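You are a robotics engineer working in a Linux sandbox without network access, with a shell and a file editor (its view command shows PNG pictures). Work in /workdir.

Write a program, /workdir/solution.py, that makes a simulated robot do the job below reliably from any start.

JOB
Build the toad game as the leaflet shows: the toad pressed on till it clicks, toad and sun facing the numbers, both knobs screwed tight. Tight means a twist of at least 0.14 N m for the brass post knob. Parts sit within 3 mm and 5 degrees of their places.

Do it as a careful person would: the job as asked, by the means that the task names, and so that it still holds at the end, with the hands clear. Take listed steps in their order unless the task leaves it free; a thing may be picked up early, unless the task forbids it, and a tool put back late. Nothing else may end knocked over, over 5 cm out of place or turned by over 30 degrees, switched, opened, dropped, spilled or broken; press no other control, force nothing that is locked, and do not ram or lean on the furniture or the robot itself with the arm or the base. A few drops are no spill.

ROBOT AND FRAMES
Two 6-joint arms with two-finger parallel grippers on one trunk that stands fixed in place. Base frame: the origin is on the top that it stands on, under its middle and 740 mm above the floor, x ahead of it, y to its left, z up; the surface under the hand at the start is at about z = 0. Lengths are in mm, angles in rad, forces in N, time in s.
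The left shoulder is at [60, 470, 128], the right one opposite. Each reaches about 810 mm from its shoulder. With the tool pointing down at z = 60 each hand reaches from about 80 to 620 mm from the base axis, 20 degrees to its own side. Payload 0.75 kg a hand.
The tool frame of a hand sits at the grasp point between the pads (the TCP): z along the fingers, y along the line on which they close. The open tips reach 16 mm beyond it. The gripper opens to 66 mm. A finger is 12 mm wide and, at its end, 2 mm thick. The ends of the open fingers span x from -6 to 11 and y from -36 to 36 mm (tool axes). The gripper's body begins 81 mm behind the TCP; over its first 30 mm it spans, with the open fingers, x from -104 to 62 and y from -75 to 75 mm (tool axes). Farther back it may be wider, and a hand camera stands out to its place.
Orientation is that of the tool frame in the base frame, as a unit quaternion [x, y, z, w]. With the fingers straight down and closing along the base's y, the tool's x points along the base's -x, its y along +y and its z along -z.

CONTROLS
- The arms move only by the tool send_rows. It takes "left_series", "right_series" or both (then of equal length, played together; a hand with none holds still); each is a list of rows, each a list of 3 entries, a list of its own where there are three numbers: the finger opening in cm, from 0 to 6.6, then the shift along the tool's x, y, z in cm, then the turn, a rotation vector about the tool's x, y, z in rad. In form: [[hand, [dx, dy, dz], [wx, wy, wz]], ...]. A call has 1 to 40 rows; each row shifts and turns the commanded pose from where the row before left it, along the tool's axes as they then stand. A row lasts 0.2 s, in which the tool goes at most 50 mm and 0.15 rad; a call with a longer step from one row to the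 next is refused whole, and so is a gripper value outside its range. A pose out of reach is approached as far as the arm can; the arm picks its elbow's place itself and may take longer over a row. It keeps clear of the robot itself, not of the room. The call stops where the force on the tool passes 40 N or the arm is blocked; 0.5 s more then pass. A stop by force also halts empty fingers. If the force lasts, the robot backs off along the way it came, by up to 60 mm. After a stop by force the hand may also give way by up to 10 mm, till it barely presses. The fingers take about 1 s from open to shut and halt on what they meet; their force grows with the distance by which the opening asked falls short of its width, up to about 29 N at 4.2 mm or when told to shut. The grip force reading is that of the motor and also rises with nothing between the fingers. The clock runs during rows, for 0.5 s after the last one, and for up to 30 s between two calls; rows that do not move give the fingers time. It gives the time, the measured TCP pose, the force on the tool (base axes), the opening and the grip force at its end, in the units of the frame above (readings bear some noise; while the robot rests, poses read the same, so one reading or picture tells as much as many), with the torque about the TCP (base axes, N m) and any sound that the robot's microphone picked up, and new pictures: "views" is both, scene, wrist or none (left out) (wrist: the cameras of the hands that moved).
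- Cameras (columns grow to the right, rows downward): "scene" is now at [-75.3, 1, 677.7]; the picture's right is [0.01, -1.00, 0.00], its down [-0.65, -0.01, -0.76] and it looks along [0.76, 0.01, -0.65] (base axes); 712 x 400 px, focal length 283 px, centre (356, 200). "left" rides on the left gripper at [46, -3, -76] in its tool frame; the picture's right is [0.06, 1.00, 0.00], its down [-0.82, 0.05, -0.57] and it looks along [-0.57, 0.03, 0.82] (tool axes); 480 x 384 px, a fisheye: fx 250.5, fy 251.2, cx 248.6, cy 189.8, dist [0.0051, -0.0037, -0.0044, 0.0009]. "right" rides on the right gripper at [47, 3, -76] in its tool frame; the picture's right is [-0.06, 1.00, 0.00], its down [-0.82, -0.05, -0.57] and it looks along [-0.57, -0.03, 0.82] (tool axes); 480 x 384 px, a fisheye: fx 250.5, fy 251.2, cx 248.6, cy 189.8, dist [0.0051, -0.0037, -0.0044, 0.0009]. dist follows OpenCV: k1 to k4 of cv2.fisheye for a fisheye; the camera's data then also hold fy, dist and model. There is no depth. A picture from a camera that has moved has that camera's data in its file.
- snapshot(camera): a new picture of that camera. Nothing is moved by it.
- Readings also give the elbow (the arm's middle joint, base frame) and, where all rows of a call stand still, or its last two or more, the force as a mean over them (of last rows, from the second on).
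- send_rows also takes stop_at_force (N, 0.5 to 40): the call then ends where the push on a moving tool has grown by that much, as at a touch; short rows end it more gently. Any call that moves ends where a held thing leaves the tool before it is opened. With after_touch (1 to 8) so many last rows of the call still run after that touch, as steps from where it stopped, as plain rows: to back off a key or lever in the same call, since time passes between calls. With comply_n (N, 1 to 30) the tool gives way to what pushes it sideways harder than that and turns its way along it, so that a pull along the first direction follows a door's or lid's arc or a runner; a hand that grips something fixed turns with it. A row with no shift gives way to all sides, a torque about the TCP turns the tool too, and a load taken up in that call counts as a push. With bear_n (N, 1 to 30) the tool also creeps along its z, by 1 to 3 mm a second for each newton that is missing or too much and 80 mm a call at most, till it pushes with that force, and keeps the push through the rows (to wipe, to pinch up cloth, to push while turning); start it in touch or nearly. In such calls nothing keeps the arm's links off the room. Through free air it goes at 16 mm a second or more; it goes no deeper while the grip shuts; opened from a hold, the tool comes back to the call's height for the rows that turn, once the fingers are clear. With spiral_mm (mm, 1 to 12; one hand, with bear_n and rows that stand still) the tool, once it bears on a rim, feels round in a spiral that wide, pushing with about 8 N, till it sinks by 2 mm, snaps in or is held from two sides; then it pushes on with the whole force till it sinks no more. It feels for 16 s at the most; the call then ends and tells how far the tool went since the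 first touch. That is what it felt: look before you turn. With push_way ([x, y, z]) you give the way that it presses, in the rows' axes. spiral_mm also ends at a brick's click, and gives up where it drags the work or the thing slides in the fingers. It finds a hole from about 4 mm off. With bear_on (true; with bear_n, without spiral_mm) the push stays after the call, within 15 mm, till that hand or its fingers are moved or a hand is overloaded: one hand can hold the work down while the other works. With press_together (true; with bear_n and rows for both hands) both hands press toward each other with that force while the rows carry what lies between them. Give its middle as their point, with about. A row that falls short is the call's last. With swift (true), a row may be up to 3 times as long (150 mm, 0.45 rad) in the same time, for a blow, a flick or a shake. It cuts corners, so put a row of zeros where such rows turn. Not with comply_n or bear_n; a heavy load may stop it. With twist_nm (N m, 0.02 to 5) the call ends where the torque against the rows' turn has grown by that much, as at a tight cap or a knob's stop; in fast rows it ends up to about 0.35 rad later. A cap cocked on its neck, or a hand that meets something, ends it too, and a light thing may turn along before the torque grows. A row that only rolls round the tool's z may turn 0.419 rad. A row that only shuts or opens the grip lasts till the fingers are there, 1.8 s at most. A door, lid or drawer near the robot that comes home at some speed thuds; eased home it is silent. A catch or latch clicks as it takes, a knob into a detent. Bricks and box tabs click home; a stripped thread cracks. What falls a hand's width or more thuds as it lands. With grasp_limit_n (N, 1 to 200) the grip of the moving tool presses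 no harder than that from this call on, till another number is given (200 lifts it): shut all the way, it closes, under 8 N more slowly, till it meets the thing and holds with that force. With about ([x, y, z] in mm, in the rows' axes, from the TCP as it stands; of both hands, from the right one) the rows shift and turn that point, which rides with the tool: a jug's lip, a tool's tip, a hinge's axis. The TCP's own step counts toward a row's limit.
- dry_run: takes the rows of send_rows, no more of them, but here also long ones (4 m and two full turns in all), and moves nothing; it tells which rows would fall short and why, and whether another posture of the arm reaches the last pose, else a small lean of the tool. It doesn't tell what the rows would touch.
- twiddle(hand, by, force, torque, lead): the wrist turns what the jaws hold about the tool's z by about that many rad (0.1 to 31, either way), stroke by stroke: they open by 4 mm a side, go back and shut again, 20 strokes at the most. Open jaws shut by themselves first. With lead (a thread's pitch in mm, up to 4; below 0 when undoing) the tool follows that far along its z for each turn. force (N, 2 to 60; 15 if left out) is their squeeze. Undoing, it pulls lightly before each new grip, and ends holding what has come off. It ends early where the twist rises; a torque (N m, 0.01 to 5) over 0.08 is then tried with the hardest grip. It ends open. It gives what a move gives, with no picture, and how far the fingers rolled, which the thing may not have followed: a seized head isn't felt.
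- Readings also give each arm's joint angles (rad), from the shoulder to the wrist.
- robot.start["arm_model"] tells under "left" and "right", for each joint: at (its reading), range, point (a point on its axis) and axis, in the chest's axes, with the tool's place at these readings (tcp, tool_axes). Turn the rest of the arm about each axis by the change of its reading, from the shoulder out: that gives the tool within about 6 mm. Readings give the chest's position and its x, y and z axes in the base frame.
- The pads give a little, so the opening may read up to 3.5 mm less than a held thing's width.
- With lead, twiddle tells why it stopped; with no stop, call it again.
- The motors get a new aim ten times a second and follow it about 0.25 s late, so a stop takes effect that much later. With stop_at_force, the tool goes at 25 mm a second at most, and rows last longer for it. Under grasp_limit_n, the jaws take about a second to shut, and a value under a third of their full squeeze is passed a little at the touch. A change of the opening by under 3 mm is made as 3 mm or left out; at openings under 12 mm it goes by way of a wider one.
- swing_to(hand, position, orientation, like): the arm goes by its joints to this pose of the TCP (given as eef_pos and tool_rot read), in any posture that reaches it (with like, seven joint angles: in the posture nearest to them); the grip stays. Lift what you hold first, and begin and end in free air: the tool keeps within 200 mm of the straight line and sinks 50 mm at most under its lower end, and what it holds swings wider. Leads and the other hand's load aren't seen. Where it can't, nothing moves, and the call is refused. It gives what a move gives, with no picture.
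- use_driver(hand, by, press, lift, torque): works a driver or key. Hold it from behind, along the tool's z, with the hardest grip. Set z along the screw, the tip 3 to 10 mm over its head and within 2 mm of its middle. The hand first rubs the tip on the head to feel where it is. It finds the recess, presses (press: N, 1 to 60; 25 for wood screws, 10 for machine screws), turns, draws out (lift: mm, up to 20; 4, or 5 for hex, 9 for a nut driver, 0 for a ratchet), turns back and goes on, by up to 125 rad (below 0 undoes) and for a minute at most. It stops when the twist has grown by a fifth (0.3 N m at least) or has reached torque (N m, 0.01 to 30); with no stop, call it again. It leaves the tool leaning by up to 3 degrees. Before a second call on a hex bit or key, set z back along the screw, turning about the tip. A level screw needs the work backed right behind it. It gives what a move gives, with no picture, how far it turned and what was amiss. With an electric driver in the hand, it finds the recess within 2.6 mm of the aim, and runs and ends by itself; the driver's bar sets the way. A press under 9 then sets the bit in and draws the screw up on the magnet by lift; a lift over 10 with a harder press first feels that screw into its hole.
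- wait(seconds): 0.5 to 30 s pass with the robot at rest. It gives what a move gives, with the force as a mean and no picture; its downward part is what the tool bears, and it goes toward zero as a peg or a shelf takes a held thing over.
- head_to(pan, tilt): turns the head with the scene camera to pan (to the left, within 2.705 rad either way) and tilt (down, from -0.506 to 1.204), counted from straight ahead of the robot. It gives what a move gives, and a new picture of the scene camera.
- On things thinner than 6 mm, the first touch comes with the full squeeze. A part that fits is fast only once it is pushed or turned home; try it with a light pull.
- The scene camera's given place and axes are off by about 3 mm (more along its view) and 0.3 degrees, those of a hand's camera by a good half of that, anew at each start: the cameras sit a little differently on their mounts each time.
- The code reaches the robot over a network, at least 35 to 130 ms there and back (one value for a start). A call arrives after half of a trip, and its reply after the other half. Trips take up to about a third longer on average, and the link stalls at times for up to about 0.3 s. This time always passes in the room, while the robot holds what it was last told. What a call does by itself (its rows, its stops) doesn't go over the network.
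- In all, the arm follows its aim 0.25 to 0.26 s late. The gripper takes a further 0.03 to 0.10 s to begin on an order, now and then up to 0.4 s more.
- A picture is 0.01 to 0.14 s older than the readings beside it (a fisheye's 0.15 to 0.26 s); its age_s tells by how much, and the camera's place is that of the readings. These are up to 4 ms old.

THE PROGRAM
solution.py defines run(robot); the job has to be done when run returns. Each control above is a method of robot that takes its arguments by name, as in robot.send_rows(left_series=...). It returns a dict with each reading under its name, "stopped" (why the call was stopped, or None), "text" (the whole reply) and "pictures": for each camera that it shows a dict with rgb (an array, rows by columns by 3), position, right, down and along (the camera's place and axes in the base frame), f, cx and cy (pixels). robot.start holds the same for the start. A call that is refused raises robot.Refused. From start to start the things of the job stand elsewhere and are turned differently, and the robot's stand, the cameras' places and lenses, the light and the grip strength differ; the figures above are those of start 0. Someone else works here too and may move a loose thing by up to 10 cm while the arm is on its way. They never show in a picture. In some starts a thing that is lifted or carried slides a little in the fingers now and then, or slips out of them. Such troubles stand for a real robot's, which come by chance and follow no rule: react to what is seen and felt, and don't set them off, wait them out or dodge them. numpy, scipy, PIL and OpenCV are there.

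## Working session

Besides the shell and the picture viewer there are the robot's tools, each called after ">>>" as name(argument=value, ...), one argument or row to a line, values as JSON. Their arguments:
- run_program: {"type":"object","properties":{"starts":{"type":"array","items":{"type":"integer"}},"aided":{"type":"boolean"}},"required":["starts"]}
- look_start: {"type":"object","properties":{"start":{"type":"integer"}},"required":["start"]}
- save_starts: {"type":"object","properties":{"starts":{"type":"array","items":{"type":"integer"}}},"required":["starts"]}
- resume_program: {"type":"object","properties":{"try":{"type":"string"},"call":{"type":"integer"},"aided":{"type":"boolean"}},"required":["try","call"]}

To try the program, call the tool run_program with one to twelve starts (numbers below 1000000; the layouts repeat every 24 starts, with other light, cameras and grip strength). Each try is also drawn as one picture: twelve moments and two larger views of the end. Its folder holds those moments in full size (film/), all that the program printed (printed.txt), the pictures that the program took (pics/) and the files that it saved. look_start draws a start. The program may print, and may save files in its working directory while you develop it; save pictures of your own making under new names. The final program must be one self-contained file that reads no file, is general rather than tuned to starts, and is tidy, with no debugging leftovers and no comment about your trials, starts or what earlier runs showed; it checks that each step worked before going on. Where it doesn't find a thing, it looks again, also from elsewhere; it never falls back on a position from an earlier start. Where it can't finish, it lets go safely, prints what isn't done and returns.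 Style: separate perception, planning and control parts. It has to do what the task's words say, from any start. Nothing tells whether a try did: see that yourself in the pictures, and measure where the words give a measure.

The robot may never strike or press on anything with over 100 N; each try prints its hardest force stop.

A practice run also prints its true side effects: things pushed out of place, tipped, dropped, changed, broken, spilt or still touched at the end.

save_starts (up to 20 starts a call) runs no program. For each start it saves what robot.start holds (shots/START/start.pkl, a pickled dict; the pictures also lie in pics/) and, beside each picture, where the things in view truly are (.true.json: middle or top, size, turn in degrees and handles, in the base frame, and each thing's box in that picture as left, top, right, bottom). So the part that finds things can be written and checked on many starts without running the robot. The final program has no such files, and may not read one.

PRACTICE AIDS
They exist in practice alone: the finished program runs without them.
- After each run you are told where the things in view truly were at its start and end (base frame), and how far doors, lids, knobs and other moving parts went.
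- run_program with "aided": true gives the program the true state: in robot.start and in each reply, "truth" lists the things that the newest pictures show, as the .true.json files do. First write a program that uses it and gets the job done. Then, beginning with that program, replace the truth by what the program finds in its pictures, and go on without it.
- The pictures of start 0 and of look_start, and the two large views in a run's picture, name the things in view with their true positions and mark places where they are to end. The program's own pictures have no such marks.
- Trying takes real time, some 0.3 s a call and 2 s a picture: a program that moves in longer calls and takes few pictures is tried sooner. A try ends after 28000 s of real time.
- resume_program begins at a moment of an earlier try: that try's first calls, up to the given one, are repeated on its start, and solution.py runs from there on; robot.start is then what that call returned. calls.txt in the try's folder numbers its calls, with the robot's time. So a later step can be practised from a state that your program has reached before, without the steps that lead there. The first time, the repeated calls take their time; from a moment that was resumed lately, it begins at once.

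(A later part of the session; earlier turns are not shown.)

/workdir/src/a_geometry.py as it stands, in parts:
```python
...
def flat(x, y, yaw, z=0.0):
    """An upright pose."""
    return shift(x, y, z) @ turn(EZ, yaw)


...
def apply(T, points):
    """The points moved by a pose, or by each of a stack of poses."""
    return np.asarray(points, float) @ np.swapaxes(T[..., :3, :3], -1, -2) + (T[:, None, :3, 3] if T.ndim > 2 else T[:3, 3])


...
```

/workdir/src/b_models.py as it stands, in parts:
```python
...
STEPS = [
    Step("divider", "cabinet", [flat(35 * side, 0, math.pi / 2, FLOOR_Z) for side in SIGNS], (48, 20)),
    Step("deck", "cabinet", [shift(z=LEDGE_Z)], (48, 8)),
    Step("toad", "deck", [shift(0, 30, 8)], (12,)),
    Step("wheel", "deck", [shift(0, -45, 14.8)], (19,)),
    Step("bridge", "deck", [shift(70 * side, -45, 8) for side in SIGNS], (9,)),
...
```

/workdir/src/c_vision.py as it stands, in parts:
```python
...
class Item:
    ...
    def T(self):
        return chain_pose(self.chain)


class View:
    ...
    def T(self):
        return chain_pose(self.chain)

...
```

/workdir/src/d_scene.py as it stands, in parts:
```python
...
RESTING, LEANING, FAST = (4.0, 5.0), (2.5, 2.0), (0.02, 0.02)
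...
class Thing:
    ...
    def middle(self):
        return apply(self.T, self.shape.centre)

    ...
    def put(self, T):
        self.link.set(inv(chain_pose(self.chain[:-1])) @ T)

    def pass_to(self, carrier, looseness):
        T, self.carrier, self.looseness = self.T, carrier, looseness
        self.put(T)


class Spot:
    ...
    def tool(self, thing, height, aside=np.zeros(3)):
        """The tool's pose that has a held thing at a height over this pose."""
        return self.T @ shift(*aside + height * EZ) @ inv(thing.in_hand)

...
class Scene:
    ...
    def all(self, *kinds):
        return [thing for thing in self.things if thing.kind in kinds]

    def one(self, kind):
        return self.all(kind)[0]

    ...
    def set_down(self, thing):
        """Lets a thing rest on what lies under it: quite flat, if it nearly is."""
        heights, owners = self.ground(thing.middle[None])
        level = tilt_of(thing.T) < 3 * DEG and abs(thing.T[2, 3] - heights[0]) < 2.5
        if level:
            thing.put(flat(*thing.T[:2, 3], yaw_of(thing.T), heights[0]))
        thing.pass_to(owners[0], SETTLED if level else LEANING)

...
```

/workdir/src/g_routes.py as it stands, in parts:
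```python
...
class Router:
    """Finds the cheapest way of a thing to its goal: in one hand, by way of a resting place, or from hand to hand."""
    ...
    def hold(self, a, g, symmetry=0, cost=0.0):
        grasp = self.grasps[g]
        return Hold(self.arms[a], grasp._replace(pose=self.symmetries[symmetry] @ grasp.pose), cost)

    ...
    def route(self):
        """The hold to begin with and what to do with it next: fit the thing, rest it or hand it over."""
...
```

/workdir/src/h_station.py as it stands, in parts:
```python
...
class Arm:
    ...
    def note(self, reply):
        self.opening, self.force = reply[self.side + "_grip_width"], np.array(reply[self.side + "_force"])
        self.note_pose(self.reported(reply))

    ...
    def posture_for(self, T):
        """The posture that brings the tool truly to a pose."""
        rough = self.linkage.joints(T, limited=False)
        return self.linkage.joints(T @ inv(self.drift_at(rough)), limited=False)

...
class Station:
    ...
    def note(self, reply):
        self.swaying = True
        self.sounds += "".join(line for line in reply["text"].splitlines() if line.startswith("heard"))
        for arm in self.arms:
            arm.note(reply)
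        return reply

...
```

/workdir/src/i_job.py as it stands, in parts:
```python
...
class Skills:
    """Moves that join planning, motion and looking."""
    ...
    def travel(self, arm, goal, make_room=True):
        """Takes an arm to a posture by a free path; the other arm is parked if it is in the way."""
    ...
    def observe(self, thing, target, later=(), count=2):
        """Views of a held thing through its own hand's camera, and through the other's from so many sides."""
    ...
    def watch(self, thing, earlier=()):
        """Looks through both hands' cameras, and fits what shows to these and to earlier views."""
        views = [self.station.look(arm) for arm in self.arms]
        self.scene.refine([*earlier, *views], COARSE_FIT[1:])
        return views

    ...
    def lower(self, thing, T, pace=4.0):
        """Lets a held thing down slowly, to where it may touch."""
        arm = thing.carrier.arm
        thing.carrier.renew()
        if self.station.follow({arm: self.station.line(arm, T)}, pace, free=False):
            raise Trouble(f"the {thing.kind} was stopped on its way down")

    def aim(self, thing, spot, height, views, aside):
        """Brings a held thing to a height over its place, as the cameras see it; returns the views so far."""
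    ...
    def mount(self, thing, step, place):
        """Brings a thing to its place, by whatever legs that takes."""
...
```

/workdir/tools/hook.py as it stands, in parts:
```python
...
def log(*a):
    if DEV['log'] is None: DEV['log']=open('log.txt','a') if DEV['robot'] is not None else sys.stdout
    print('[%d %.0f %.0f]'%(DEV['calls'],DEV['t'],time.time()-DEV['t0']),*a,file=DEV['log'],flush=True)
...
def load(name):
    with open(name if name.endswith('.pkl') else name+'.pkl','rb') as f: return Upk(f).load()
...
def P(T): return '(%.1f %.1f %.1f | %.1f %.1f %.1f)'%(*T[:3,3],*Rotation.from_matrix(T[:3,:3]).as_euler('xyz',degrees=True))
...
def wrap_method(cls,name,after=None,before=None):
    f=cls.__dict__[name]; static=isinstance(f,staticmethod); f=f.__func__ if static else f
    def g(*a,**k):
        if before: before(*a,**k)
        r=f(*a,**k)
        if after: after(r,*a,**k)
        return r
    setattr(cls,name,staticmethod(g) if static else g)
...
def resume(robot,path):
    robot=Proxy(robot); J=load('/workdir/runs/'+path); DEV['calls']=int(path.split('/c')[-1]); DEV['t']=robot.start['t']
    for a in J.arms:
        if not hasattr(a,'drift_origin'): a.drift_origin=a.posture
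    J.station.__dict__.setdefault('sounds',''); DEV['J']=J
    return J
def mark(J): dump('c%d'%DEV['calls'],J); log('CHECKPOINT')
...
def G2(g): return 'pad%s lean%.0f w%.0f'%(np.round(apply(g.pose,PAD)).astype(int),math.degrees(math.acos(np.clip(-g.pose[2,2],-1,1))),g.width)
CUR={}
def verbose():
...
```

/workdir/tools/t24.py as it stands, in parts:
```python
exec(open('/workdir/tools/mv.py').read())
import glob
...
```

```bash
cd /workdir; cat src/i_job.py; cat tools/hook.py tools/x_fit.py tools/build.py
```

```text
# =============================================================================
# CONTROL: skills
# =============================================================================
class Skills:
    """Moves that join planning, motion and looking."""
    HEAD_TILT = 0.93

    def __init__(self, robot):
        self.scene = Scene()
        self.station = Station(robot, self.scene)
        self.arms = self.station.arms
        self.planner = Planner(self.scene, self.arms)

    def travel(self, arm, goal, make_room=True):
        """Takes an arm to a posture by a free path; the other arm is parked if it is in the way."""
        if arm.adrift:
            self.station.recentre(arm)
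        path = self.planner.path(arm, goal)
        if path is None and make_room:
            self.park(self.planner.other(arm))
            path = self.planner.path(arm, goal)
        if path is None:
            raise Trouble(f"the {arm.side} arm finds no free path")
        if self.station.follow({arm: np.vstack([joint_line(a, b) for a, b in zip(path, path[1:])])}):
            raise Trouble(f"the {arm.side} arm was stopped on its way")

    def park(self, arm):
        rest = shift(300, arm.linkage.shoulder[1], 240) @ turn(EY, math.pi)
        self.travel(arm, arm.linkage.joints(rest), make_room=False)

    def open_wide(self, arm):
        """Takes the fingers of an empty hand out of its camera's way."""
        if arm.load is None and arm.asked < OPEN and self.planner.obstacles(arm).clearance(Figure(arm.linkage, OPEN), arm.posture)[0] > 4:
            self.station.set_fingers([arm], OPEN)

    def calibrate(self, overview):
        """Finds the errors of the joint readings and of the cameras' places from views of the large things."""
        views, cabinet = [overview], self.scene.one("cabinet")
        loose = {thing.link: FLAT for thing in self.scene.all(*FURNITURE)}
        loose[overview.chain[1]] = (4.0, 0.4)
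        for arm, tray in zip(self.arms, self.scene.all("board tray") + self.scene.all("deck")):
            loose.update({link: (1e-3, 3 * axis + 1e-4) for link, axis in zip(arm.errors, JOINT_AXES)})
            loose[arm.mount] = (1.8, 0.2)
            visited = []
            for landmark in (cabinet, cabinet, cabinet, tray, tray):
                visited.append(self.planner.viewpoint(arm, [landmark], (250, 300), 48, unlike=visited, tries=12))
                self.travel(arm, visited[-1])
                view = self.station.look(arm)
                view.free = {arm.drift: (arm.DRIFT_MM, arm.DRIFT_DEG)}
                arm.drift.set(np.eye(4))
                if self.scene.orient(view, landmark, arm.drift, 9 if len(visited) < 4 else 5) > 0.6:
                    views.append(view)
                    if landmark is cabinet:
                        self.scene.locate(cabinet, views[1:], combos(cabinet.T, turns(EZ, 180)), SETTLED, keep=2)
                    self.scene.refine(views, COARSE_FIT[2:], loose)
        self.station.head.set(overview.chain[1].T)
        return views

    def seek(self, things, area, views=()):
        """Looks over an area, from more and more places, till the small things are found; returns those that are not."""
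        views, missing = list(views), list(things)
        self.scene.things = [thing for thing in self.scene.things if thing not in things]
        unseen = self.scene.spots(*area, 20)
        for attempt in range(5):
            for view in views:
                view.items = [item for item in view.items if item not in missing]
                unseen = unseen[~view.shows_well(unseen)]
            for thing in list(missing) if attempt else ():
                if self.scene.search(thing, views, self.scene.spots(*area, 5)):
                    self.scene.things.append(thing)
                    missing.remove(thing)
                for view in views if thing in missing else ():
                    view.items = [item for item in view.items if item is not thing]
            if not missing or attempt == 4:
                return missing
            unseen = unseen if len(unseen) > 5 else self.scene.spots(*area, 20)
            arm = self.arms[int(unseen[:, 1].mean() < 0)]
            self.open_wide(arm)
            self.travel(arm, self.planner.outlook(arm, unseen))
            views.append(self.station.look(arm))
            self.scene.refine(views[-1:], COARSE_FIT)

    def survey(self):
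        self.station.turn_head(0.0, self.HEAD_TILT)
        view = self.station.look()
        self.scene.find_large_things(view)
        views = self.calibrate(view)
        for kinds in (("toad", "wheel", "knob", "knob"), ("bridge", "bridge")):
            area = HAUNTS[kinds[0]]
            near = [view for view in views if view.shows_well(self.scene.spots(*area, 20)).mean() > 0.2]
            self.seek([Thing(kind) for kind in kinds], area, near)

    def find_cabinet(self):
        """Finds the cabinet and the trays again near where they are thought to be."""
        view, cabinet = self.station.look(), self.scene.one("cabinet")
        edges, _ = self.scene.locate(cabinet, [view], combos(cabinet.T, grid_poses((-30, 30), (-30, 30), 6), turns(EZ, 3, -15, 15)))
        if edges < 0.6:
            edges, _ = self.scene.locate(cabinet, [view], combos(cabinet.T, grid_poses((-130, 130), (-130, 130), 8), turns(EZ, 4, -70, 70)))
        if edges < 0.5:
            raise Trouble("the cabinet was lost from sight")
        self.scene.refine([view], COARSE_FIT, {tray.link: FLAT for tray in self.scene.all(*FURNITURE)})

    def drag(self, track, grips):
        """Slides the cabinet along a track by two of its posts."""
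        station, cabinet = self.station, self.scene.one("cabinet")
        hands = list(zip(self.arms, grips))
        station.set_fingers(self.arms, POST_OPENING)
        for arm, grip in hands:
            self.travel(arm, arm.posture_for(moved(cabinet.T @ grip, POST_RISE * EZ)))
        views = [station.look(arm) for arm in self.arms]
        self.scene.refine(views, COARSE_FIT)
        if self.scene.evidence(views, cabinet)[0] < 0.55:
            return
        for rise in (POST_RISE / 2 + 8, 0):
            if station.follow({arm: np.linspace(arm.posture, arm.posture_for(moved(cabinet.T @ grip, rise * EZ)), 8) for arm, grip in hands}, 12):
                raise Trouble("a hand met the cabinet")
        station.set_fingers(self.arms, 0)
        if all(17 < arm.opening < 30 for arm in self.arms):
            holds = [inv(track[0]) @ arm.linkage.tool(arm.posture) for arm in self.arms]
            station.follow({arm: arm.linkage.joints(track @ hold, limited=False) for arm, hold in zip(self.arms, holds)}, 16, free=False)
            ends = [arm.linkage.tool(arm.posture) @ inv(hold) for arm, hold in zip(self.arms, holds)]
            middle = blend(*ends, 0.5)
            cabinet.put(flat(*middle[:2, 3], yaw_of(middle)))
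        station.set_fingers(self.arms, POST_OPENING)
        station.follow({arm: np.linspace(arm.posture, arm.posture_for(moved(arm.T, POST_RISE * EZ)), 8) for arm in self.arms}, 16)

    def place_cabinet(self, goal):
        """Slides the cabinet to where the arms can reach all its places."""
        for _ in range(7):
            distance, angle = gap_between(self.scene.one("cabinet").T, goal)
            if distance < 9 and angle < 4 * DEG:
                return
            options = [(track, *self.planner.post_grips(track)) for track in self.planner.cabinet_tracks(goal)]
            track, count, grips = min(options, key=lambda option: len(option[0]) - option[1] + 1000 * (option[1] < 2))
            if count < 2:
                raise Trouble("no two posts of the cabinet are within reach")
            self.drag(track[:count], grips)
            self.find_cabinet()
        raise Trouble("the cabinet did not come to its place")

    def glide_to(self, arm, T, pace=16.0):
        if self.station.follow({arm: self.station.line(arm, T)}, pace):
            raise Trouble(f"the {arm.side} hand met something")

    def check_sight(self, thing, views):
        """Fits a thing, and what is round it, to new views; it must show about where it is thought to be."""
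        self.scene.refine(views, COARSE_FIT)
        if thing.held and self.scene.evidence(views, thing)[0] < 0.75:
            self.scene.find_in_hand(thing, views)
            self.scene.refine(views)
        edges, colours = self.scene.evidence(views, thing)
        return edges > 0.5 and edges + 0.5 * colours > 0.72

    def take(self, thing, hold):
        """Closes a hand on a thing, looking at it twice on the way in."""
        arm, grasp, station, views = hold.arm, hold.grasp, self.station, []
        station.set_fingers([arm], grasp.gape)
        self.travel(arm, arm.posture_for(thing.T @ grasp.pose @ shift(z=-BACK_OFF)))
        for back in (22, 0):
            views.append(station.look(arm))
            if not self.check_sight(thing, views):
                raise Trouble(f"the {thing.kind} is not where it was")
            station.settle(arm, thing.T @ grasp.pose @ shift(z=-back), tolerance=1.5 if back else 0.8, tries=1 if back else 3)
        station.set_fingers([arm], 0)
        if not 0.7 * grasp.width - 1.2 < arm.opening < grasp.width + 7:
            raise Trouble(f"the {thing.kind} was not gripped")
        aside = (arm.T @ shift(y=apply(inv(arm.T) @ thing.T @ grasp.pose, PAD)[1]))[:3, 3] - arm.T[:3, 3]
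        thing.put(moved(thing.T, -aside))
        thing.pass_to(Grip(arm), FAST)
        arm.load = thing

    def let_go(self, arm, spot=None):
        """Opens a hand and draws it back; its load stays on a spot, or with the other hand."""
        thing, arm.load = arm.load, None
        if spot is not None:
            thing.pass_to(spot.base, LEANING)
        self.station.relax(arm)
        self.station.set_fingers([arm], min(arm.opening + 14, OPEN))
        self.glide_to(arm, arm.T @ shift(z=-BACK_OFF))

    def lift(self, arm):
        """Raises a hand straight up, till what it holds is clear of everything."""
        self.glide_to(arm, moved(arm.T, self.planner.rise(arm) * EZ))
        self.check_sight(arm.load, [self.station.look(arm)])

    def observe(self, thing, target, later=(), count=2):
        """Views of a held thing through its own hand's camera, and through the other's from so many sides."""
        arm = thing.carrier.arm
        watcher, views = self.planner.other(arm), [self.station.look(arm)]
        self.check_sight(thing, views)
        self.open_wide(watcher)
        for _ in range(count):
            posture = self.planner.watch_post(watcher, thing, target, later, sum(edge_information(view, thing) for view in views))
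            if posture is not None:
                self.travel(watcher, posture, make_room=False)
                views.append(self.station.look(watcher))
                self.scene.refine(views, COARSE_FIT)
        if not self.check_sight(thing, views):
            raise Trouble(f"the {thing.kind} has shifted in the hand")
        return views

    def watch(self, thing, earlier=()):
        """Looks through both hands' cameras, and fits what shows to these and to earlier views."""
        views = [self.station.look(arm) for arm in self.arms]
        self.scene.refine([*earlier, *views], COARSE_FIT[1:])
        return views

    def rest(self, thing, ground):
        """Sets a held thing down."""
        arm = thing.carrier.arm
        self.travel(arm, arm.posture_for(ground.tool(thing, LIFT)))
        self.scene.refine([self.station.look(arm)], COARSE_FIT)
        self.station.settle(arm, ground.tool(thing, 8), tolerance=1.5, tries=2)
        self.lower(thing, ground.tool(thing, -2.5))
        self.let_go(arm, ground)
        thing.put(flat(*thing.T[:2, 3], yaw_of(thing.T), ground.T[2, 3]))
        self.scene.set_down(thing)

    def hand_over(self, thing, T, taker):
        giver = thing.carrier.arm
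        self.travel(giver, giver.posture_for(T @ inv(thing.in_hand)))
        self.take(thing, taker)
        self.let_go(giver)

    def lower(self, thing, T, pace=4.0):
        """Lets a held thing down slowly, to where it may touch."""
        arm = thing.carrier.arm
        thing.carrier.renew()
        if self.station.follow({arm: self.station.line(arm, T)}, pace, free=False):
            raise Trouble(f"the {thing.kind} was stopped on its way down")

    def aim(self, thing, spot, height, views, aside):
        """Brings a held thing to a height over its place, as the cameras see it; returns the views so far."""
        for _ in range(3):
            self.station.settle(thing.carrier.arm, spot.tool(thing, height, aside), tolerance=0.6, tries=3)
            views = views + self.watch(thing, views)
            if np.abs(spot.misses(thing)[:, :2] - aside[:2]).max() < 0.9:
                break
        return views

    def pass_lip(self, thing, spot, lip, views):
        """Lowers a held thing past a height at which it may catch; where it does, it is raised and aimed anew."""
        arm = thing.carrier.arm
        for aside in np.vstack([np.zeros((2, 3)), np.c_[ring(0.9, 6), np.zeros(6)][[0, 3, 1, 4, 2, 5]]]):
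            views = self.aim(thing, spot, lip + 3, views, aside)
            self.lower(thing, spot.tool(thing, lip - 7, aside))
            views = self.watch(thing)
            if spot.misses(thing)[:, 2].max() < lip - 3.5:
                return views
            self.glide_to(arm, spot.tool(thing, lip + 6), pace=8.0)
        raise Trouble(f"the {thing.kind} does not go in")

    def press_toad(self, arm, toad):
        """Presses on the toad's back with the fingertips."""
        tool = arm.T @ shift(z=BACK_OFF)
        tool = moved(tool, apply(toad.T, (0, 0, 50)) - apply(tool, (PAD[0], 0, 15)))
        self.glide_to(arm, tool @ shift(z=-10))
        self.station.set_fingers([arm], 24)
        self.scene.refine([self.station.look(arm)], COARSE_FIT)
        tool = moved(tool, apply(toad.T, (0, 0, 44)) - apply(tool, (PAD[0], 0, 15)))
        self.station.settle(arm, tool, tolerance=1.0)
        self.station.bear(arm, 30)
        self.station.relax(arm)
        self.glide_to(arm, moved(arm.T, 30 * EZ))

    def insert(self, thing, spot, lips):
        """Brings a held thing into its place and lets go of it."""
        arm = thing.carrier.arm
        self.travel(arm, arm.posture_for(spot.tool(thing, lips[0] + 15)))
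        views = self.observe(thing, apply(spot.T, (0, 0, lips[0] + 5)), [arm.posture_for(spot.tool(thing, 0))])
        for lip in lips:
            views = self.pass_lip(thing, spot, lip, views)
        self.lower(thing, spot.tool(thing, -2.5), pace=6.0)
        self.let_go(arm, spot)
        self.watch(thing)

    def mount(self, thing, step, place):
        """Brings a thing to its place, by whatever legs that takes."""
        base = self.scene.one(step.base)
        for _ in range(12):
            route = Router(self.planner, thing, base.T @ place, step.lips[0]).route()
            spot = Spot(base if route.way == "fit" else self.scene.ground(route.target[None, :3, 3])[1][0], route.target)
            if not thing.held:
                self.take(thing, route.hold)
                self.lift(route.hold.arm)
            elif route.way == "rest":
                self.rest(thing, spot)
            elif route.way == "hand over":
                self.hand_over(thing, route.target, route.taker)
            else:
                self.insert(thing, spot, step.lips)
                return
        raise Trouble(f"the {thing.kind} did not come to its place")


def run(robot):
    Skills(robot).survey()
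# ---- development hooks
import pickle,time,sys,io,os,glob,json,traceback
np.set_printoptions(suppress=True,precision=2,linewidth=200)
G=globals(); DEV=dict(robot=None,calls=0,t=0.0,t0=time.time(),n=0,truth={},log=None)
def log(*a):
    if DEV['log'] is None: DEV['log']=open('log.txt','a') if DEV['robot'] is not None else sys.stdout
    print('[%d %.0f %.0f]'%(DEV['calls'],DEV['t'],time.time()-DEV['t0']),*a,file=DEV['log'],flush=True)
class Pk(pickle.Pickler):
    def persistent_id(s,o):
        if isinstance(o,type) and G.get(o.__name__) is o and o.__module__==Scene.__module__: return ('g',o.__name__)
        if isinstance(o,Shape):
            for k,v in SHAPES.items():
                if v is o: return ('s',k)
            if o is UPPER_ARM_SHAPE: return ('g','UPPER_ARM_SHAPE')
            if o is FOREARM_SHAPE: return ('g','FOREARM_SHAPE')
            if len(o.solids)==9: return ('h',int(round(2*np.abs(o.solids[0].corners[:,1]).min())))
        if isinstance(o,Proxy): return ('r',)
class Upk(pickle.Unpickler):
    def persistent_load(s,p):
        return G[p[1]] if p[0]=='g' else SHAPES[p[1]] if p[0]=='s' else hand_shape(p[1]) if p[0]=='h' else DEV['robot']
def _pic_get(s): d=dict(s.__dict__); d['_maps']={}; d.pop('tone'); return d
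def _pic_set(s,d): s.__dict__.update(d); s.tone=cv2.GaussianBlur(np.sqrt(s.rgb.astype(np.float32)/255+0.02),(0,0),0.6)
Picture.__getstate__=_pic_get; Picture.__setstate__=_pic_set
def _view_get(s): d=dict(s.__dict__); d['blind']=(np.packbits(s.blind>0),s.blind.shape); return d
def _view_set(s,d): s.__dict__.update(d); s.blind=np.unpackbits(d['blind'][0])[:np.prod(d['blind'][1])].reshape(d['blind'][1])
View.__getstate__=_view_get; View.__setstate__=_view_set
def _arm_get(s): d=dict(s.__dict__); d['_blinds']={}; return d
Arm.__getstate__=_arm_get
def dump(name,o):
    with open(name+'.pkl','wb') as f: Pk(f).dump(o)
def load(name):
    with open(name if name.endswith('.pkl') else name+'.pkl','rb') as f: return Upk(f).load()
KN={'toad game cabinet':'cabinet','cream sun board':'sun board','red side board':'side board','pale divider':'divider','green deck':'deck','yellow paddle wheel':'wheel','chrome bridge':'bridge','brass toad':'toad','brass post knob':'knob','toad game leaflet':'leaflet'}
class Proxy:
    def __init__(s,r): s._r=r; s.start=r.start; s.Refused=r.Refused; DEV['robot']=s; s.last=r.start
    def __getattr__(s,name):
        f=getattr(s._r,name)
        def call(**k):
            DEV['calls']+=1
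            r=f(**k); s.last=r
            if 't' in r: DEV['t']=r['t']
            if r.get('truth'): DEV['truth']=r['truth']
            if r.get('stopped') or name in('twiddle',) or any(w in r.get('text','').lower() for w in('heard',)): log('REPLY',name,r.get('stopped'),'|',[l for l in r['text'].split('\n') if not l.startswith(('left_','right_','chest','head','t:'))])
            return r
        return call
def draw(view,s=2,gamma=0.75,roi=None,items=None,col=(0,255,255),blind=False):
    im=(255*(view.picture.rgb[:,:,::-1]/255.)**gamma).astype(np.uint8)
    if blind: im[view.blind>0,2]+=40
    im=cv2.resize(im,None,fx=s,fy=s,interpolation=cv2.INTER_CUBIC)
    for it in items if items is not None else [i for i in view.items if isinstance(i,Thing)]:
        idx,_=view.edges(it); u=np.round((view.pixels(apply(it.T,it.shape.point[idx]))+0.5)*s-0.5).astype(int)
        u=u[(u[:,0]>=0)&(u[:,1]>=0)&(u[:,0]<im.shape[1]-1)&(u[:,1]<im.shape[0]-1)]
        for dx in range(1+(s>3)):
            for dy in range(1+(s>3)): im[u[:,1]+dy,u[:,0]+dx]=col
    if roi is not None:
        x,y,w,h=[int(v) for v in roi]; o=np.zeros((h*s,w*s,3),np.uint8); x=max(x,0);y=max(y,0); c=im[y*s:(y+h)*s,x*s:(x+w)*s]; o[:c.shape[0],:c.shape[1]]=c; im=o
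    return im
def montage(ims,cols,f='/workdir/view/a.png',labels=None):
    h=max(i.shape[0] for i in ims); w=max(i.shape[1] for i in ims); rows=(len(ims)+cols-1)//cols
    M=np.zeros((rows*h,cols*w,3),np.uint8)
    for k,i in enumerate(ims):
        M[k//cols*h:k//cols*h+i.shape[0],k%cols*w:k%cols*w+i.shape[1]]=i
        if labels: cv2.putText(M,str(labels[k]),(k%cols*w+4,k//cols*h+14),cv2.FONT_HERSHEY_SIMPLEX,0.5,(0,255,0),1)
    cv2.imwrite(f,M)
def P(T): return '(%.1f %.1f %.1f | %.1f %.1f %.1f)'%(*T[:3,3],*Rotation.from_matrix(T[:3,:3]).as_euler('xyz',degrees=True))
def S(step): return '(%.2f %.2f %.2f | %.2f %.2f %.2f)'%(*step[:3],*(step[3:]/DEG))
def wrap_method(cls,name,after=None,before=None):
    f=cls.__dict__[name]; static=isinstance(f,staticmethod); f=f.__func__ if static else f
    def g(*a,**k):
        if before: before(*a,**k)
        r=f(*a,**k)
        if after: after(r,*a,**k)
        return r
    setattr(cls,name,staticmethod(g) if static else g)
def true_of(thing):
    c=[t for t in DEV['truth'].get('things',[]) if KN.get(t['name'],'tray') in thing.kind] if isinstance(DEV['truth'],dict) else [t for t in DEV['truth'] if KN.get(t['name'],'tray') in thing.kind]
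    return min(c,key=lambda t:norm(np.subtract(t['centre'],thing.middle))) if c else None
def resume(robot,path):
    robot=Proxy(robot); J=load('/workdir/runs/'+path); DEV['calls']=int(path.split('/c')[-1]); DEV['t']=robot.start['t']
    for a in J.arms:
        if not hasattr(a,'drift_origin'): a.drift_origin=a.posture
    J.station.__dict__.setdefault('sounds',''); DEV['J']=J
    return J
def mark(J): dump('c%d'%DEV['calls'],J); log('CHECKPOINT')
PICS=[]
def shot(v,label='',thing=None,size=None):
    im=draw(v,2,items=[i for i in v.items if isinstance(i,Thing) and i.kind!='leaflet']); cv2.putText(im,'%d %s'%(DEV['calls'],label),(4,16),0,0.55,(0,255,0),1); cv2.imwrite('v%03d.png'%DEV['calls'],im)
DEPTH={'divider':48,'deck':48,'toad':12,'wheel':10,'bridge':9,'sun board':40,'side board':40,'knob':12.5}

def MS(spot,th):
    d=spot.misses(th); return 'x %.1f..%.1f y %.1f..%.1f z %.1f..%.1f'%tuple(np.c_[d.min(0),d.max(0)].ravel())
def G2(g): return 'pad%s lean%.0f w%.0f'%(np.round(apply(g.pose,PAD)).astype(int),math.degrees(math.acos(np.clip(-g.pose[2,2],-1,1))),g.width)
CUR={}
def verbose():
    wrap_method(Router,'route',lambda r,s:log('ROUTE',s.thing.kind,r.hold.arm.side,r.way,'%.1f'%r.cost,G2(r.hold.grasp),P(r.target),r.taker and G2(r.taker.grasp)))
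    wrap_method(Skills,'insert',before=lambda s,th,spot,lips:CUR.update(spot=spot),after=lambda r,s,th,spot,lips:log('INSERTED',th.kind,MS(spot,th)))
    wrap_method(Skills,'watch',before=lambda s,th,*a:CUR.update(pre=MS(CUR['spot'],th)),after=lambda r,s,th,*a:log('watch',CUR['pre'],'|',MS(CUR['spot'],th),np.round(s.scene.evidence(r,th),2)))
    wrap_method(Skills,'observe',lambda r,s,th,*a,**k:log('observed',len(r),MS(CUR['spot'],th),S(step_between(shift(*PAD),th.carrier.link.T))))
    wrap_method(Skills,'lower',lambda r,s,th,T,*a,**k:log('lowered',S(step_between(T,th.carrier.arm.T)),th.carrier.arm.force))
    wrap_method(Skills,'check_sight',lambda r,s,th,views:log('sight',th.kind,r,np.round(s.scene.evidence(views,th),2),P(th.T)))
    wrap_method(Scene,'find_in_hand',before=lambda s,th,v:CUR.update(ih=th.in_hand),after=lambda r,s,th,v:log('in hand',S(step_between(CUR['ih'],th.in_hand))))
    wrap_method(Station,'set_fingers',lambda r,s,arms,o:log('fingers',o,[a.opening for a in arms]) if o==0 else 0)
    def keep(r,s,*a): VIEWS.append((DEV['calls'],r)); flush(3)
    wrap_method(Station,'look',keep)
VIEWS=[]
def flush(n=0):
    while len(VIEWS)>n:
        c,v=VIEWS.pop(0); dump('v%03d'%c,v); cv2.imwrite('v%03d.png'%c,LAST.pop(id(v)) if id(v) in LAST else v.picture.rgb[:,:,::-1])
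LAST={}
def _rf(r,s,views,*a,**k):
    for c,v in VIEWS:
        if any(v is w for w in views):
            im=draw(v,2,items=[i for i in v.items if isinstance(i,Thing) and i.kind!='leaflet']); cv2.putText(im,str(c),(4,16),0,0.55,(0,255,0),1); LAST[id(v)]=im
wrap_method(Scene,'refine',_rf)
def guarded(f):
    def run(robot):
        try: f(robot)
        except Exception: log(traceback.format_exc()[-600:]); mark(DEV['J'])
        finally: flush()
    return run
verbose()
wrap_method(Scene,'search',lambda r,s,th,*a,**k:log('search',th.kind,r,P(th.T)))
@guarded
def run(robot):
    J=resume(robot,'024_start0/c447'); sc=J.scene; st=J.station
    B=[t for t in sc.all('bridge') if t.carrier.kind!='deck']; log(J.seek(B,HAUNTS['bridge']))
    J.mount(B[0],STEPS[4],STEPS[4].places[0])
    mark(J); J.mount(sc.one('sun board'),STEPS[5],STEPS[5].places[0]); mark(J)
    for t,pl in zip(sc.all('side board'),STEPS[6].places[::-1]): J.mount(t,STEPS[6],pl); mark(J)
import sys,glob
src='\n\n'.join(open(f).read().strip('\n')+'\n' for f in sorted(glob.glob('/workdir/src/*.py')))
if len(sys.argv)>1:
    src+='\n\n'+open('/workdir/tools/hook.py').read()+'\n\n'+open('/workdir/tools/%s.py'%sys.argv[1]).read()
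open('/workdir/solution.py','w').write(src); compile(src,'solution.py','exec'); print(src.count('\n'),'lines')
```

```bash
cd /workdir; cat tools/mv.py; cat tools/mm.py; ls runs; ls runs/026_start0 | head -20; tail -30 runs/026_start0/log.txt; cat shots/0/pics/000_scene.true.json | head -c 3000
```

```text
import glob
for _f in sorted(glob.glob('/workdir/src/*.py'))+['/workdir/tools/hook.py']: exec(compile(open(_f).read(),_f,'exec'))
def tool_of(st,h): return pose(Rotation.from_quat(st[h+'_tool_rot']).as_matrix(),st[h+'_eef_pos'])
def onplane(pic,T,px,axis,val):
    r=pic.rays(px)@T[:3,:3].T; t=(val-T[axis,3])/r[...,axis]; return T[:3,3]+t[...,None]*r
def gridded(pic,s=2,roi=None,gamma=0.5,step=20):
    x0,y0,w,h=roi or (0,0,pic.width,pic.height)
    im=(255*(pic.rgb[y0:y0+h,x0:x0+w,::-1]/255.)**gamma).astype(np.uint8); im=cv2.resize(im,None,fx=s,fy=s,interpolation=cv2.INTER_CUBIC)
    for x in range(-(-x0//step)*step,x0+w,step):
        cv2.putText(im,str(x),(int((x-x0+.5)*s)-10,10),0,0.33,(0,255,255),1)
        for y in range(-(-y0//step)*step,y0+h,step): cv2.circle(im,(int((x-x0+.5)*s),int((y-y0+.5)*s)),1,(0,0,255),-1)
    for y in range(-(-y0//step)*step,y0+h,step): cv2.putText(im,str(y),(0,int((y-y0+.5)*s)+4),0,0.33,(0,255,255),1)
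    return im
def rectify(v,T,a,b,axes='xz',at=0.0,s=4,gamma=.7,step=10):
    A,B=np.meshgrid(np.arange(a[0],a[1],1/s),np.arange(b[1],b[0],-1/s)); Q=np.full(A.shape+(3,),float(at)); Q[...,'xyz'.index(axes[0])]=A; Q[...,'xyz'.index(axes[1])]=B
    im=cv2.remap(v.picture.rgb[:,:,::-1].copy(),v.pixels(apply(T,Q)).astype(np.float32),None,cv2.INTER_CUBIC); im=(255*(im/255.)**gamma).astype(np.uint8)
    for x in range(int(np.ceil(a[0]/step))*step,a[1],step):
        for y in range(int(np.ceil(b[0]/step))*step,b[1],step): cv2.circle(im,(int((x-a[0])*s),int((b[1]-y)*s)),2 if x%(5*step)==0 and y%(5*step)==0 else 1,(255,0,0) if x==0 or y==0 else (0,255,0),-1)
    return im
def zoom(v,thing,size=110,s=3,gamma=.75,lines=True,items=None):
    u=v.pixels(thing.middle if hasattr(thing,'middle') else thing)
    return draw(v,s,gamma,(u[0]-size/2,u[1]-size/2,size,size),(items or [thing]) if lines else [])
def truth_poses(things):
    out=[]
    for t in things:
        k=KN.get(t['name']) or ('board tray' if t['centre'][1]>0 else 'deck tray'); sh=SHAPES[k]; c=t['centre']
        T=flat(c[0],c[1],t['yaw']*DEG,t['foot_top_z'][0])@shift(-sh.centre[0],-sh.centre[1])
        out.append((k,T,t['tilt']))
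    return out
def layout(s):
    th={}
    for n in (s%24,s%24+24):
      for f in glob.glob(f'/workdir/shots/{n}/pics/000_*.true.json'):
        for t in json.load(open(f))['things']:
            if not any(k[0]==t['name'] and norm(np.subtract(k[1],t['centre']))<4 for k in th): th[(t['name'],tuple(t['centre']))]=t
    out=truth_poses(th.values()); ks=[o[0] for o in out]; get=lambda k:[o[1] for o in out if o[0]==k][0]
    if 'board tray' not in ks: out.append(('board tray',get('sun board')@shift(0,-122,-5),0))
    if 'deck tray' not in ks: out.append(('deck tray',get('deck')@shift(0,-50,-23),0))
    if 'leaflet' not in ks: out.append(('leaflet',flat(200,0,90*DEG),0))
    return out
class Fake:
    Refused=Exception
    def __init__(s,n): s.start=pickle.load(open(f'/workdir/shots/{n}/start.pkl','rb'))
    def snapshot(s,camera): return s.start
def bundle(pairs,free,build,Pm,names,spreads,sd=2.0):
    from scipy.spatial import cKDTree
    col={l:6*k for k,l in enumerate(free)}; n=6*len(free); N=n+len(names); P0=dict(Pm)
    stiff=np.concatenate([np.r_[np.broadcast_to(mm,3),np.broadcast_to(dg,3)*DEG] for mm,dg in free.values()])**-2.0
    for sp in spreads:
        sh=build(Pm); Dp=[]
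        for k in names:
            Q=dict(Pm); Q[k]+=0.01; s2=build(Q); d,j=cKDTree(s2.point).query(sh.point); dd=(s2.point[j]-sh.point)/0.01; dd[d>0.05]=0; Dp.append(dd)
        Dp=np.array(Dp); H=np.diag(np.r_[stiff,np.full(len(names),sd**-2)]); g=np.r_[stiff*np.concatenate([step_between(l.T,l.home) for l in free]),[(P0[k]-Pm[k])/sd**2 for k in names]]; ee=[]
        for v,it,tag in pairs:
            if tag: it.shape=sh
        for v,it,tag in pairs:
            m=EdgeMatch(v,it)
            if not len(m.points): continue
            m.seek(math.ceil(2.5*sp)); miss,share,local=m.residuals(sp); cam=v.T
            pull=np.einsum('ni,nij->nj',m.normal,v.picture.slopes(local))@cam[:3,:3].T
            Jm=np.zeros((len(miss),N)); link_slopes(it.chain,1,apply(cam,local),pull,col,Jm); link_slopes(v.chain,-1,apply(cam,local),pull,col,Jm)
            if tag: Jm[:,n:]=np.einsum('knj,nj->nk',Dp[:,m.index],pull@it.T[:3,:3]); ee.append(support([m]))
            W=Jm.T*(share*m.extent/(10*sp**2)); H+=W@Jm; g+=W@miss
        C=np.linalg.inv(H); st=C@g
        for l,k in col.items(): l.T=l.T@step_pose(st[k:k+6])
        for k,d in zip(names,st[n:]): Pm[k]+=float(d)
    sh=build(Pm)
    for v,it,tag in pairs:
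        if tag: it.shape=sh
    print('support %.2f'%np.mean(ee),' '.join('%s=%.2f(%.2f)'%(k,Pm[k],s) for k,s in zip(names,np.sqrt(np.diag(C)[n:]))))
import sys,cv2,numpy as np
d=sys.argv[1]; cols=int(sys.argv[2]); sc=float(sys.argv[3]); ims=[cv2.resize(cv2.imread('/workdir/runs/%s/v%s.png'%(d,n)),None,fx=sc,fy=sc,interpolation=cv2.INTER_AREA) for n in sys.argv[4:]]
h=max(i.shape[0] for i in ims); w=max(i.shape[1] for i in ims); M=np.zeros((-(-len(ims)//cols)*h,cols*w,3),np.uint8)
for k,i in enumerate(ims): M[k//cols*h:k//cols*h+i.shape[0],k%cols*w:k%cols*w+i.shape[1]]=i
cv2.imwrite('/workdir/view/a.png',M)
002_start1
004_start0
005_start22
006_start22
007_start22
008_start22
008_start46
008_start70
009_start22
009_start3
010_start0
010_start4
011_start11
011_start5
012_start11
012_start5
013_start0
013_start3
014_start0
015_start0
016_start0
017_start0
018_start0
019_start0
020_start0
021_start0
022_start0
023_start0
024_start0
025_start0
026_start0
c494.pkl
c544.pkl
c684.pkl
c758.pkl
calls.txt
film
film.png
log.txt
pics
printed.txt
solution.py
v452.pkl
v452.png
v457.pkl
v457.png
v460.pkl
v460.png
v467.pkl
v467.png
v470.pkl
[665 921 388] watch x -0.3..-0.3 y -0.3..0.4 z 42.9..42.9 | x 1.1..1.2 y 0.7..1.3 z 43.4..43.5 [0.78 0.83]
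[672 928 400] watch x -1.0..-1.0 y 0.3..0.3 z 43.7..44.2 | x 0.5..0.5 y 1.3..1.3 z 45.2..45.6 [0.77 0.82]
[673 931 405] lowered (0.98 1.26 -2.49 | 0.11 0.26 0.22) [1.2 1.6 2.7]
[677 934 413] watch x -0.5..-0.5 y -1.4..-0.8 z 35.3..36.1 | x 0.7..0.7 y -0.6..-0.4 z 33.6..34.8 [0.73 0.83]
[678 936 420] lowered (1.06 0.43 -2.34 | -0.03 0.28 0.10) [0.8 1.4 4.2]
[684 941 428] watch x 0.5..0.5 y -0.6..-0.3 z -0.4..0.5 | x 1.1..1.1 y -0.5..-0.3 z 0.3..0.4 [0.9  0.94]
[684 941 428] INSERTED side board x 1.1..1.1 y -0.5..-0.3 z 0.3..0.4
[684 941 428] CHECKPOINT
[684 941 428] ROUTE side board left fit 0.6 pad[ 0  0 42] lean0 w6 (431.6 137.3 66.0 | -0.0 -0.0 -179.3) None
[688 948 434] sight side board True [0.93 0.97] (447.0 310.3 5.0 | 0.0 0.0 83.4)
[691 950 437] sight side board True [0.93 0.97] (446.9 309.5 5.0 | 0.0 0.0 83.3)
[693 953 440] fingers 0 [5.2]
[696 956 445] sight side board True [0.94 0.96] (446.3 309.6 29.0 | -0.3 -0.4 83.3)
[696 956 445] ROUTE side board left fit 0.6 pad[ 1  0 43] lean0 w5 (431.6 137.3 66.0 | 0.0 0.0 -179.3) None
[700 968 463] sight side board True [0.79 0.71] (429.0 137.8 119.1 | -0.1 -3.0 -178.8)
[707 979 484] sight side board True [0.79 0.9 ] (430.9 137.4 122.7 | -1.0 0.8 -178.9)
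[707 979 484] observed 3 x 0.1..0.1 y -2.7..-1.4 z 55.4..58.0 (-0.84 0.07 0.26 | 0.78 0.14 -0.17)
[714 986 497] watch x -0.5..-0.5 y 0.1..0.3 z 42.8..43.4 | x -0.7..-0.6 y -0.9..-0.1 z 43.3..44.2 [0.73 0.88]
[721 992 508] watch x -0.9..-0.8 y 0.5..2.3 z 44.6..45.2 | x -1.1..-1.0 y 0.6..2.4 z 45.2..46.0 [0.65 0.88]
[728 999 520] watch x 0.5..0.5 y -0.9..-0.9 z 42.4..43.1 | x 0.1..0.1 y -0.5..-0.4 z 42.6..43.2 [0.72 0.88]
[729 1002 525] lowered (1.38 -0.43 0.09 | -0.17 0.17 -0.30) [ 3.2 -2.1  5.2]
[733 1004 532] watch x -1.5..-1.5 y -0.8..0.2 z 32.6..33.2 | x 1.7..2.4 y 0.3..0.9 z 25.1..41.2 [0.73 0.89]
[741 1012 545] watch x 1.4..1.5 y 1.0..1.3 z 41.3..42.2 | x 1.2..1.2 y 1.1..1.3 z 41.1..41.8 [0.8  0.86]
[746 1016 553] watch x 0.0..0.0 y 0.3..0.3 z 42.3..43.4 | x -0.4..-0.4 y -0.8..-0.3 z 43.3..43.3 [0.66 0.88]
[747 1019 559] lowered (0.54 -0.61 -0.39 | 0.15 0.13 0.18) [ 0.2 -1.3  3. ]
[751 1021 568] watch x -0.6..-0.6 y -1.0..-0.5 z 33.2..33.7 | x -0.1..0.0 y -0.5..1.2 z 32.1..32.2 [0.73 0.86]
[752 1024 575] lowered (0.26 0.09 -2.73 | -0.03 0.01 0.23) [ 0.7 -0.1 11.1]
[758 1029 584] watch x -0.1..-0.0 y -0.3..0.5 z 0.2..0.3 | x -0.6..-0.6 y 0.1..0.6 z -0.9..-0.0 [0.9  0.93]
[758 1029 584] INSERTED side board x -0.6..-0.6 y 0.1..0.6 z -0.9..-0.0
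[758 1029 584] CHECKPOINT
{"time_s": 0.0, "things": [{"name": "toad game cabinet", "centre": [525.0, 2.0, 59.0], "size": [268.0, 220.0, 117.0], "yaw": 90.0, "tilt": 0, "foot_top_z": [0.0, 117.0], "box": [309, 192, 410, 268]}, {"name": "cream sun board", "centre": [357.0, 319.0, 58.0], "size": [232.0, 6.0, 106.0], "yaw": 83.0, "tilt": 0, "foot_top_z": [5.0, 111.0], "box": [197, 259, 284, 290]}, {"name": "red side board", "centre": [402.0, 314.0, 32.0], "size": [186.0, 6.0, 54.0], "yaw": 83.0, "tilt": 0, "foot_top_z": [5.0, 59.0], "box": [214, 257, 281, 274]}, {"name": "red side board", "centre": [448.0, 309.0, 32.0], "size": [186.0, 6.0, 54.0], "yaw": 83.0, "tilt": 0, "foot_top_z": [5.0, 59.0], "box": [222, 244, 286, 261]}, {"name": "pale divider", "centre": [494.0, 303.0, 28.0], "size": [154.0, 6.0, 46.0], "yaw": 83.0, "tilt": 0, "foot_top_z": [5.0, 51.0], "box": [234, 232, 286, 248]}, {"name": "pale divider", "centre": [539.0, 298.0, 28.0], "size": [154.0, 6.0, 46.0], "yaw": 83.0, "tilt": 0, "foot_top_z": [5.0, 51.0], "box": [241, 222, 291, 237]}, {"name": "green deck", "centre": [433.0, -282.0, 40.0], "size": [218.0, 170.0, 34.0], "yaw": 89.0, "tilt": 0, "foot_top_z": [23.0, 57.0], "box": [418, 235, 509, 286]}, {"name": "yellow paddle wheel", "centre": [578.0, -283.0, 16.0], "size": [62.0, 22.0, 22.0], "yaw": 89.0, "tilt": 0, "foot_top_z": [5.0, 27.0]}, {"name": "chrome bridge", "centre": [585.0, 232.0, 23.0], "size": [67.0, 15.0, 37.0], "yaw": 83.0, "tilt": 0, "foot_top_z": [5.0, 42.0], "box": [285, 215, 300, 227]}, {"name": "chrome bridge", "centre": [627.0, 351.0, 22.0], "size": [67.0, 15.0, 37.0], "yaw": -53.0, "tilt": 6, "foot_top_z": [0.0, 43.0], "box": [248, 206, 265, 220]}, {"name": "brass toad", "centre": [582.0, -202.0, 34.0], "size": [46.0, 52.0, 57.0], "yaw":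 89.0, "tilt": 0, "foot_top_z": [5.0, 62.0], "box": [421, 218, 430, 232]}, {"name": "brass post knob", "centre": [498.0, -455.0, 9.0], "size": [27.0, 27.0, 18.0], "yaw": 142.0, "tilt": 0, "foot_top_z": [0.0, 19.0], "box": [503, 241, 513, 250]}, {"name": "brass post knob", "centre": [621.0, -445.0, 9.0], "size": [27.0, 27.0, 18.0], "yaw": -131.0, "tilt": 0, "foot_top_z": [0.0, 19.0], "box": [487, 214, 495, 221]}, {"name": "toad game leaflet", "centre": [171.0, 116.0, 133.0], "size": [420.0, 193.0, 265.0], "yaw": 94.0, "tilt": 0, "foot_top_z": [0.0, 265.0], "box": [138, 311, 426, 400]}, {"name": "grey parts tray", "centre": [483.0, -283.0, 12.0], "size": [260.0, 300.0, 23.0], "yaw": 89.0, "tilt": 0, "foot_top_z": [0.0, 23.0], "box": [405, 216, 515, 295]}, {"name": "grey parts tray", "centre": [478.0, 305.0, 10.0], "size": [260.0, 300.0, 19.0], "yaw": 83.0, "tilt": 0, "foot_top_z": [0.0, 19.0], "box": [194, 211, 313, 299]}]}
```

View /workdir/start0/pics/000_scene.png

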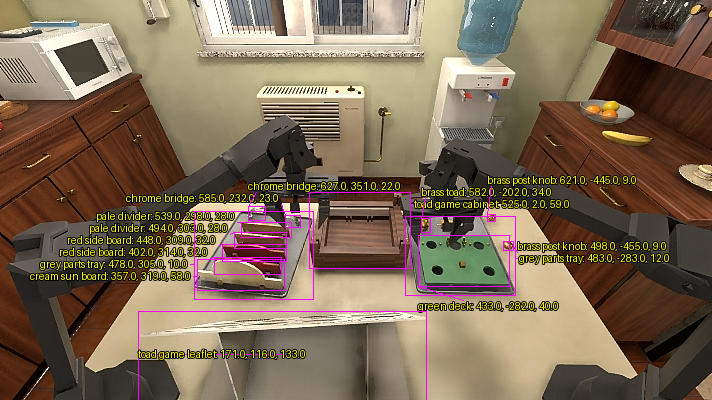

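```bash
cd /workdir; cat > tools/x_knob.py <<'EOF'
verbose()
wrap_method(Scene,'search',lambda r,s,th,*a,**k:log('search',th.kind,r,P(th.T)))
def TR(): 
    t=DEV['truth']; t=t.get('things',[]) if isinstance(t,dict) else t
    log('truth',[(x['centre'],x['yaw'],x['tilt'],x['foot_top_z']) for x in t if 'knob' in x['name'] or 'cabinet' in x['name']])
@guarded
def run(robot):
    J=resume(robot,'026_start0/c758'); sc=J.scene; st=J.station
    K=sc.all('knob'); log([P(k.T) for k in K])
    for k in K: k.put(flat(*k.middle[:2],0,0)); sc.set_down(k)
    def insert(s,thing,spot,lips):
        arm=thing.carrier.arm; CUR['spot']=spot
        s.travel(arm, arm.posture_for(spot.tool(thing, lips[0] + 15)))
        views = s.observe(thing, apply(spot.T, (0, 0, lips[0] + 5)), [arm.posture_for(spot.tool(thing, 0))]); TR()
        views=s.aim(thing,spot,lips[0]+3,views,np.zeros(3)); TR(); log(P(arm.T),P(thing.in_hand),arm.read); mark(s)
        s.lower(thing,spot.tool(thing,5)); s.watch(thing); TR(); mark(s)
        for k in range(2):
            r=st.note(st.robot.twiddle(hand=arm.side,by=6.28,force=15,torque=0.16,lead=1.0)); arm.adrift=True
            log(P(arm.T),arm.opening)
            if thing.held: thing.pass_to(spot.base,LEANING); arm.load=None
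            s.watch(thing); TR()
        mark(s)
    Skills.insert=insert
    J.mount(K[0],STEPS[7],STEPS[7].places[1])
EOF
python3 tools/build.py x_knob; python3 - <<'EOF'
exec(open('/workdir/tools/mv.py').read())
J=load('/workdir/runs/026_start0/c758'); sc=J.scene
for k in sc.all('knob'): print(P(k.T))
c=sc.one('cabinet'); print(P(c.T),[P(c.T@p) for p in STEPS[7].places])
for k in sc.all('knob'):
  k.put(flat(*k.middle[:2],0,0)); sc.set_down(k)
  for p in STEPS[7].places:
    r=Router(J.planner,k,c.T@p,11).route(); print(r.hold.arm.side,r.way,r.cost,G2(r.hold.grasp),P(r.target))
EOF
```

```text
2336 lines
(622.6 -444.6 2.2 | -8.0 -0.9 0.3)
(498.9 -454.4 0.0 | 0.0 0.0 -0.0)
(433.8 13.3 -0.0 | 0.0 -0.0 91.0) ['(330.6 136.1 106.0 | 0.0 -0.0 91.0)', '(335.1 -113.1 106.0 | 0.0 -0.0 91.0)']
right rest 16.189676270031118 pad[ 2  2 13] lean40 w25 (425.0 95.0 66.9 | 0.0 0.0 -90.0)
right fit 3.782103598501949 pad[-3  0 12] lean0 w25 (335.1 -113.1 106.0 | 0.0 -0.0 46.0)
right rest 16.129054457807467 pad[ 1  2 13] lean40 w25 (425.0 95.0 66.9 | 0.0 0.0 -90.0)
right fit 2.056895941700096 pad[-3  0 12] lean0 w25 (335.1 -113.1 106.0 | 0.0 -0.0 46.0)
```

>>> resume_program(
  try="026_start0",
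  call=758,
  aided=true,
)

```text
start 0: the program ran to its end; ended at 1176 s after 37 calls; force stops 0; side effects: none; picture: runs/027_start0/film.png
truly, at the start (base frame, mm): toad game cabinet middle [525.0, 2.0, 59.0], turned 90.0 degrees; cream sun board middle [357.0, 319.0, 58.0], turned 83.0 degrees; red side board middle [402.0, 314.0, 32.0], turned 83.0 degrees; red side board middle [448.0, 309.0, 32.0], turned 83.0 degrees; pale divider middle [494.0, 303.0, 28.0], turned 83.0 degrees; pale divider middle [539.0, 298.0, 28.0], turned 83.0 degrees; green deck middle [433.0, -282.0, 40.0], turned 89.0 degrees; yellow paddle wheel middle [578.0, -283.0, 16.0], turned 89.0 degrees; chrome bridge middle [585.0, 232.0, 23.0], turned 83.0 degrees; chrome bridge middle [627.0, 351.0, 22.0], turned -53.0 degrees; brass toad middle [582.0, -202.0, 34.0], turned 89.0 degrees; brass post knob middle [498.0, -455.0, 9.0], turned 142.0 degrees; brass post knob middle [621.0, -445.0, 9.0], turned -131.0 degrees; toad game leaflet middle [171.0, 116.0, 133.0], turned 94.0 degrees; grey parts tray middle [483.0, -283.0, 12.0], turned 89.0 degrees; grey parts tray middle [478.0, 305.0, 10.0], turned 83.0 degrees
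truly, at the end (base frame, mm): toad game cabinet middle [432.0, 13.0, 59.0], turned 91.0 degrees; cream sun board middle [334.0, 11.0, 119.0], turned 91.0 degrees; red side board middle [434.0, -109.0, 93.0], turned 1.0 degrees; red side board middle [431.0, 135.0, 93.0], turned -179.0 degrees; pale divider middle [431.0, 48.0, 33.0], turned -179.0 degrees; pale divider middle [432.0, -22.0, 33.0], turned 1.0 degrees; green deck middle [433.0, 14.0, 75.0], turned 91.0 degrees; yellow paddle wheel middle [479.0, 14.0, 84.0], turned 91.0 degrees; chrome bridge middle [479.0, -56.0, 84.0], turned 90.0 degrees; chrome bridge middle [477.0, 84.0, 84.0], turned -89.0 degrees; brass toad middle [407.0, 14.0, 95.0], turned 91.0 degrees; brass post knob middle [498.0, -455.0, 9.0], turned 142.0 degrees; brass post knob middle [333.0, -113.0, 120.0], turned 150.0 degrees; grey parts tray middle [477.0, 305.0, 10.0], turned 83.0 degrees; grey parts tray middle [491.0, -279.0, 12.0], turned 90.0 degrees; toad game leaflet middle [171.0, 116.0, 133.0], turned 94.0 degrees
```

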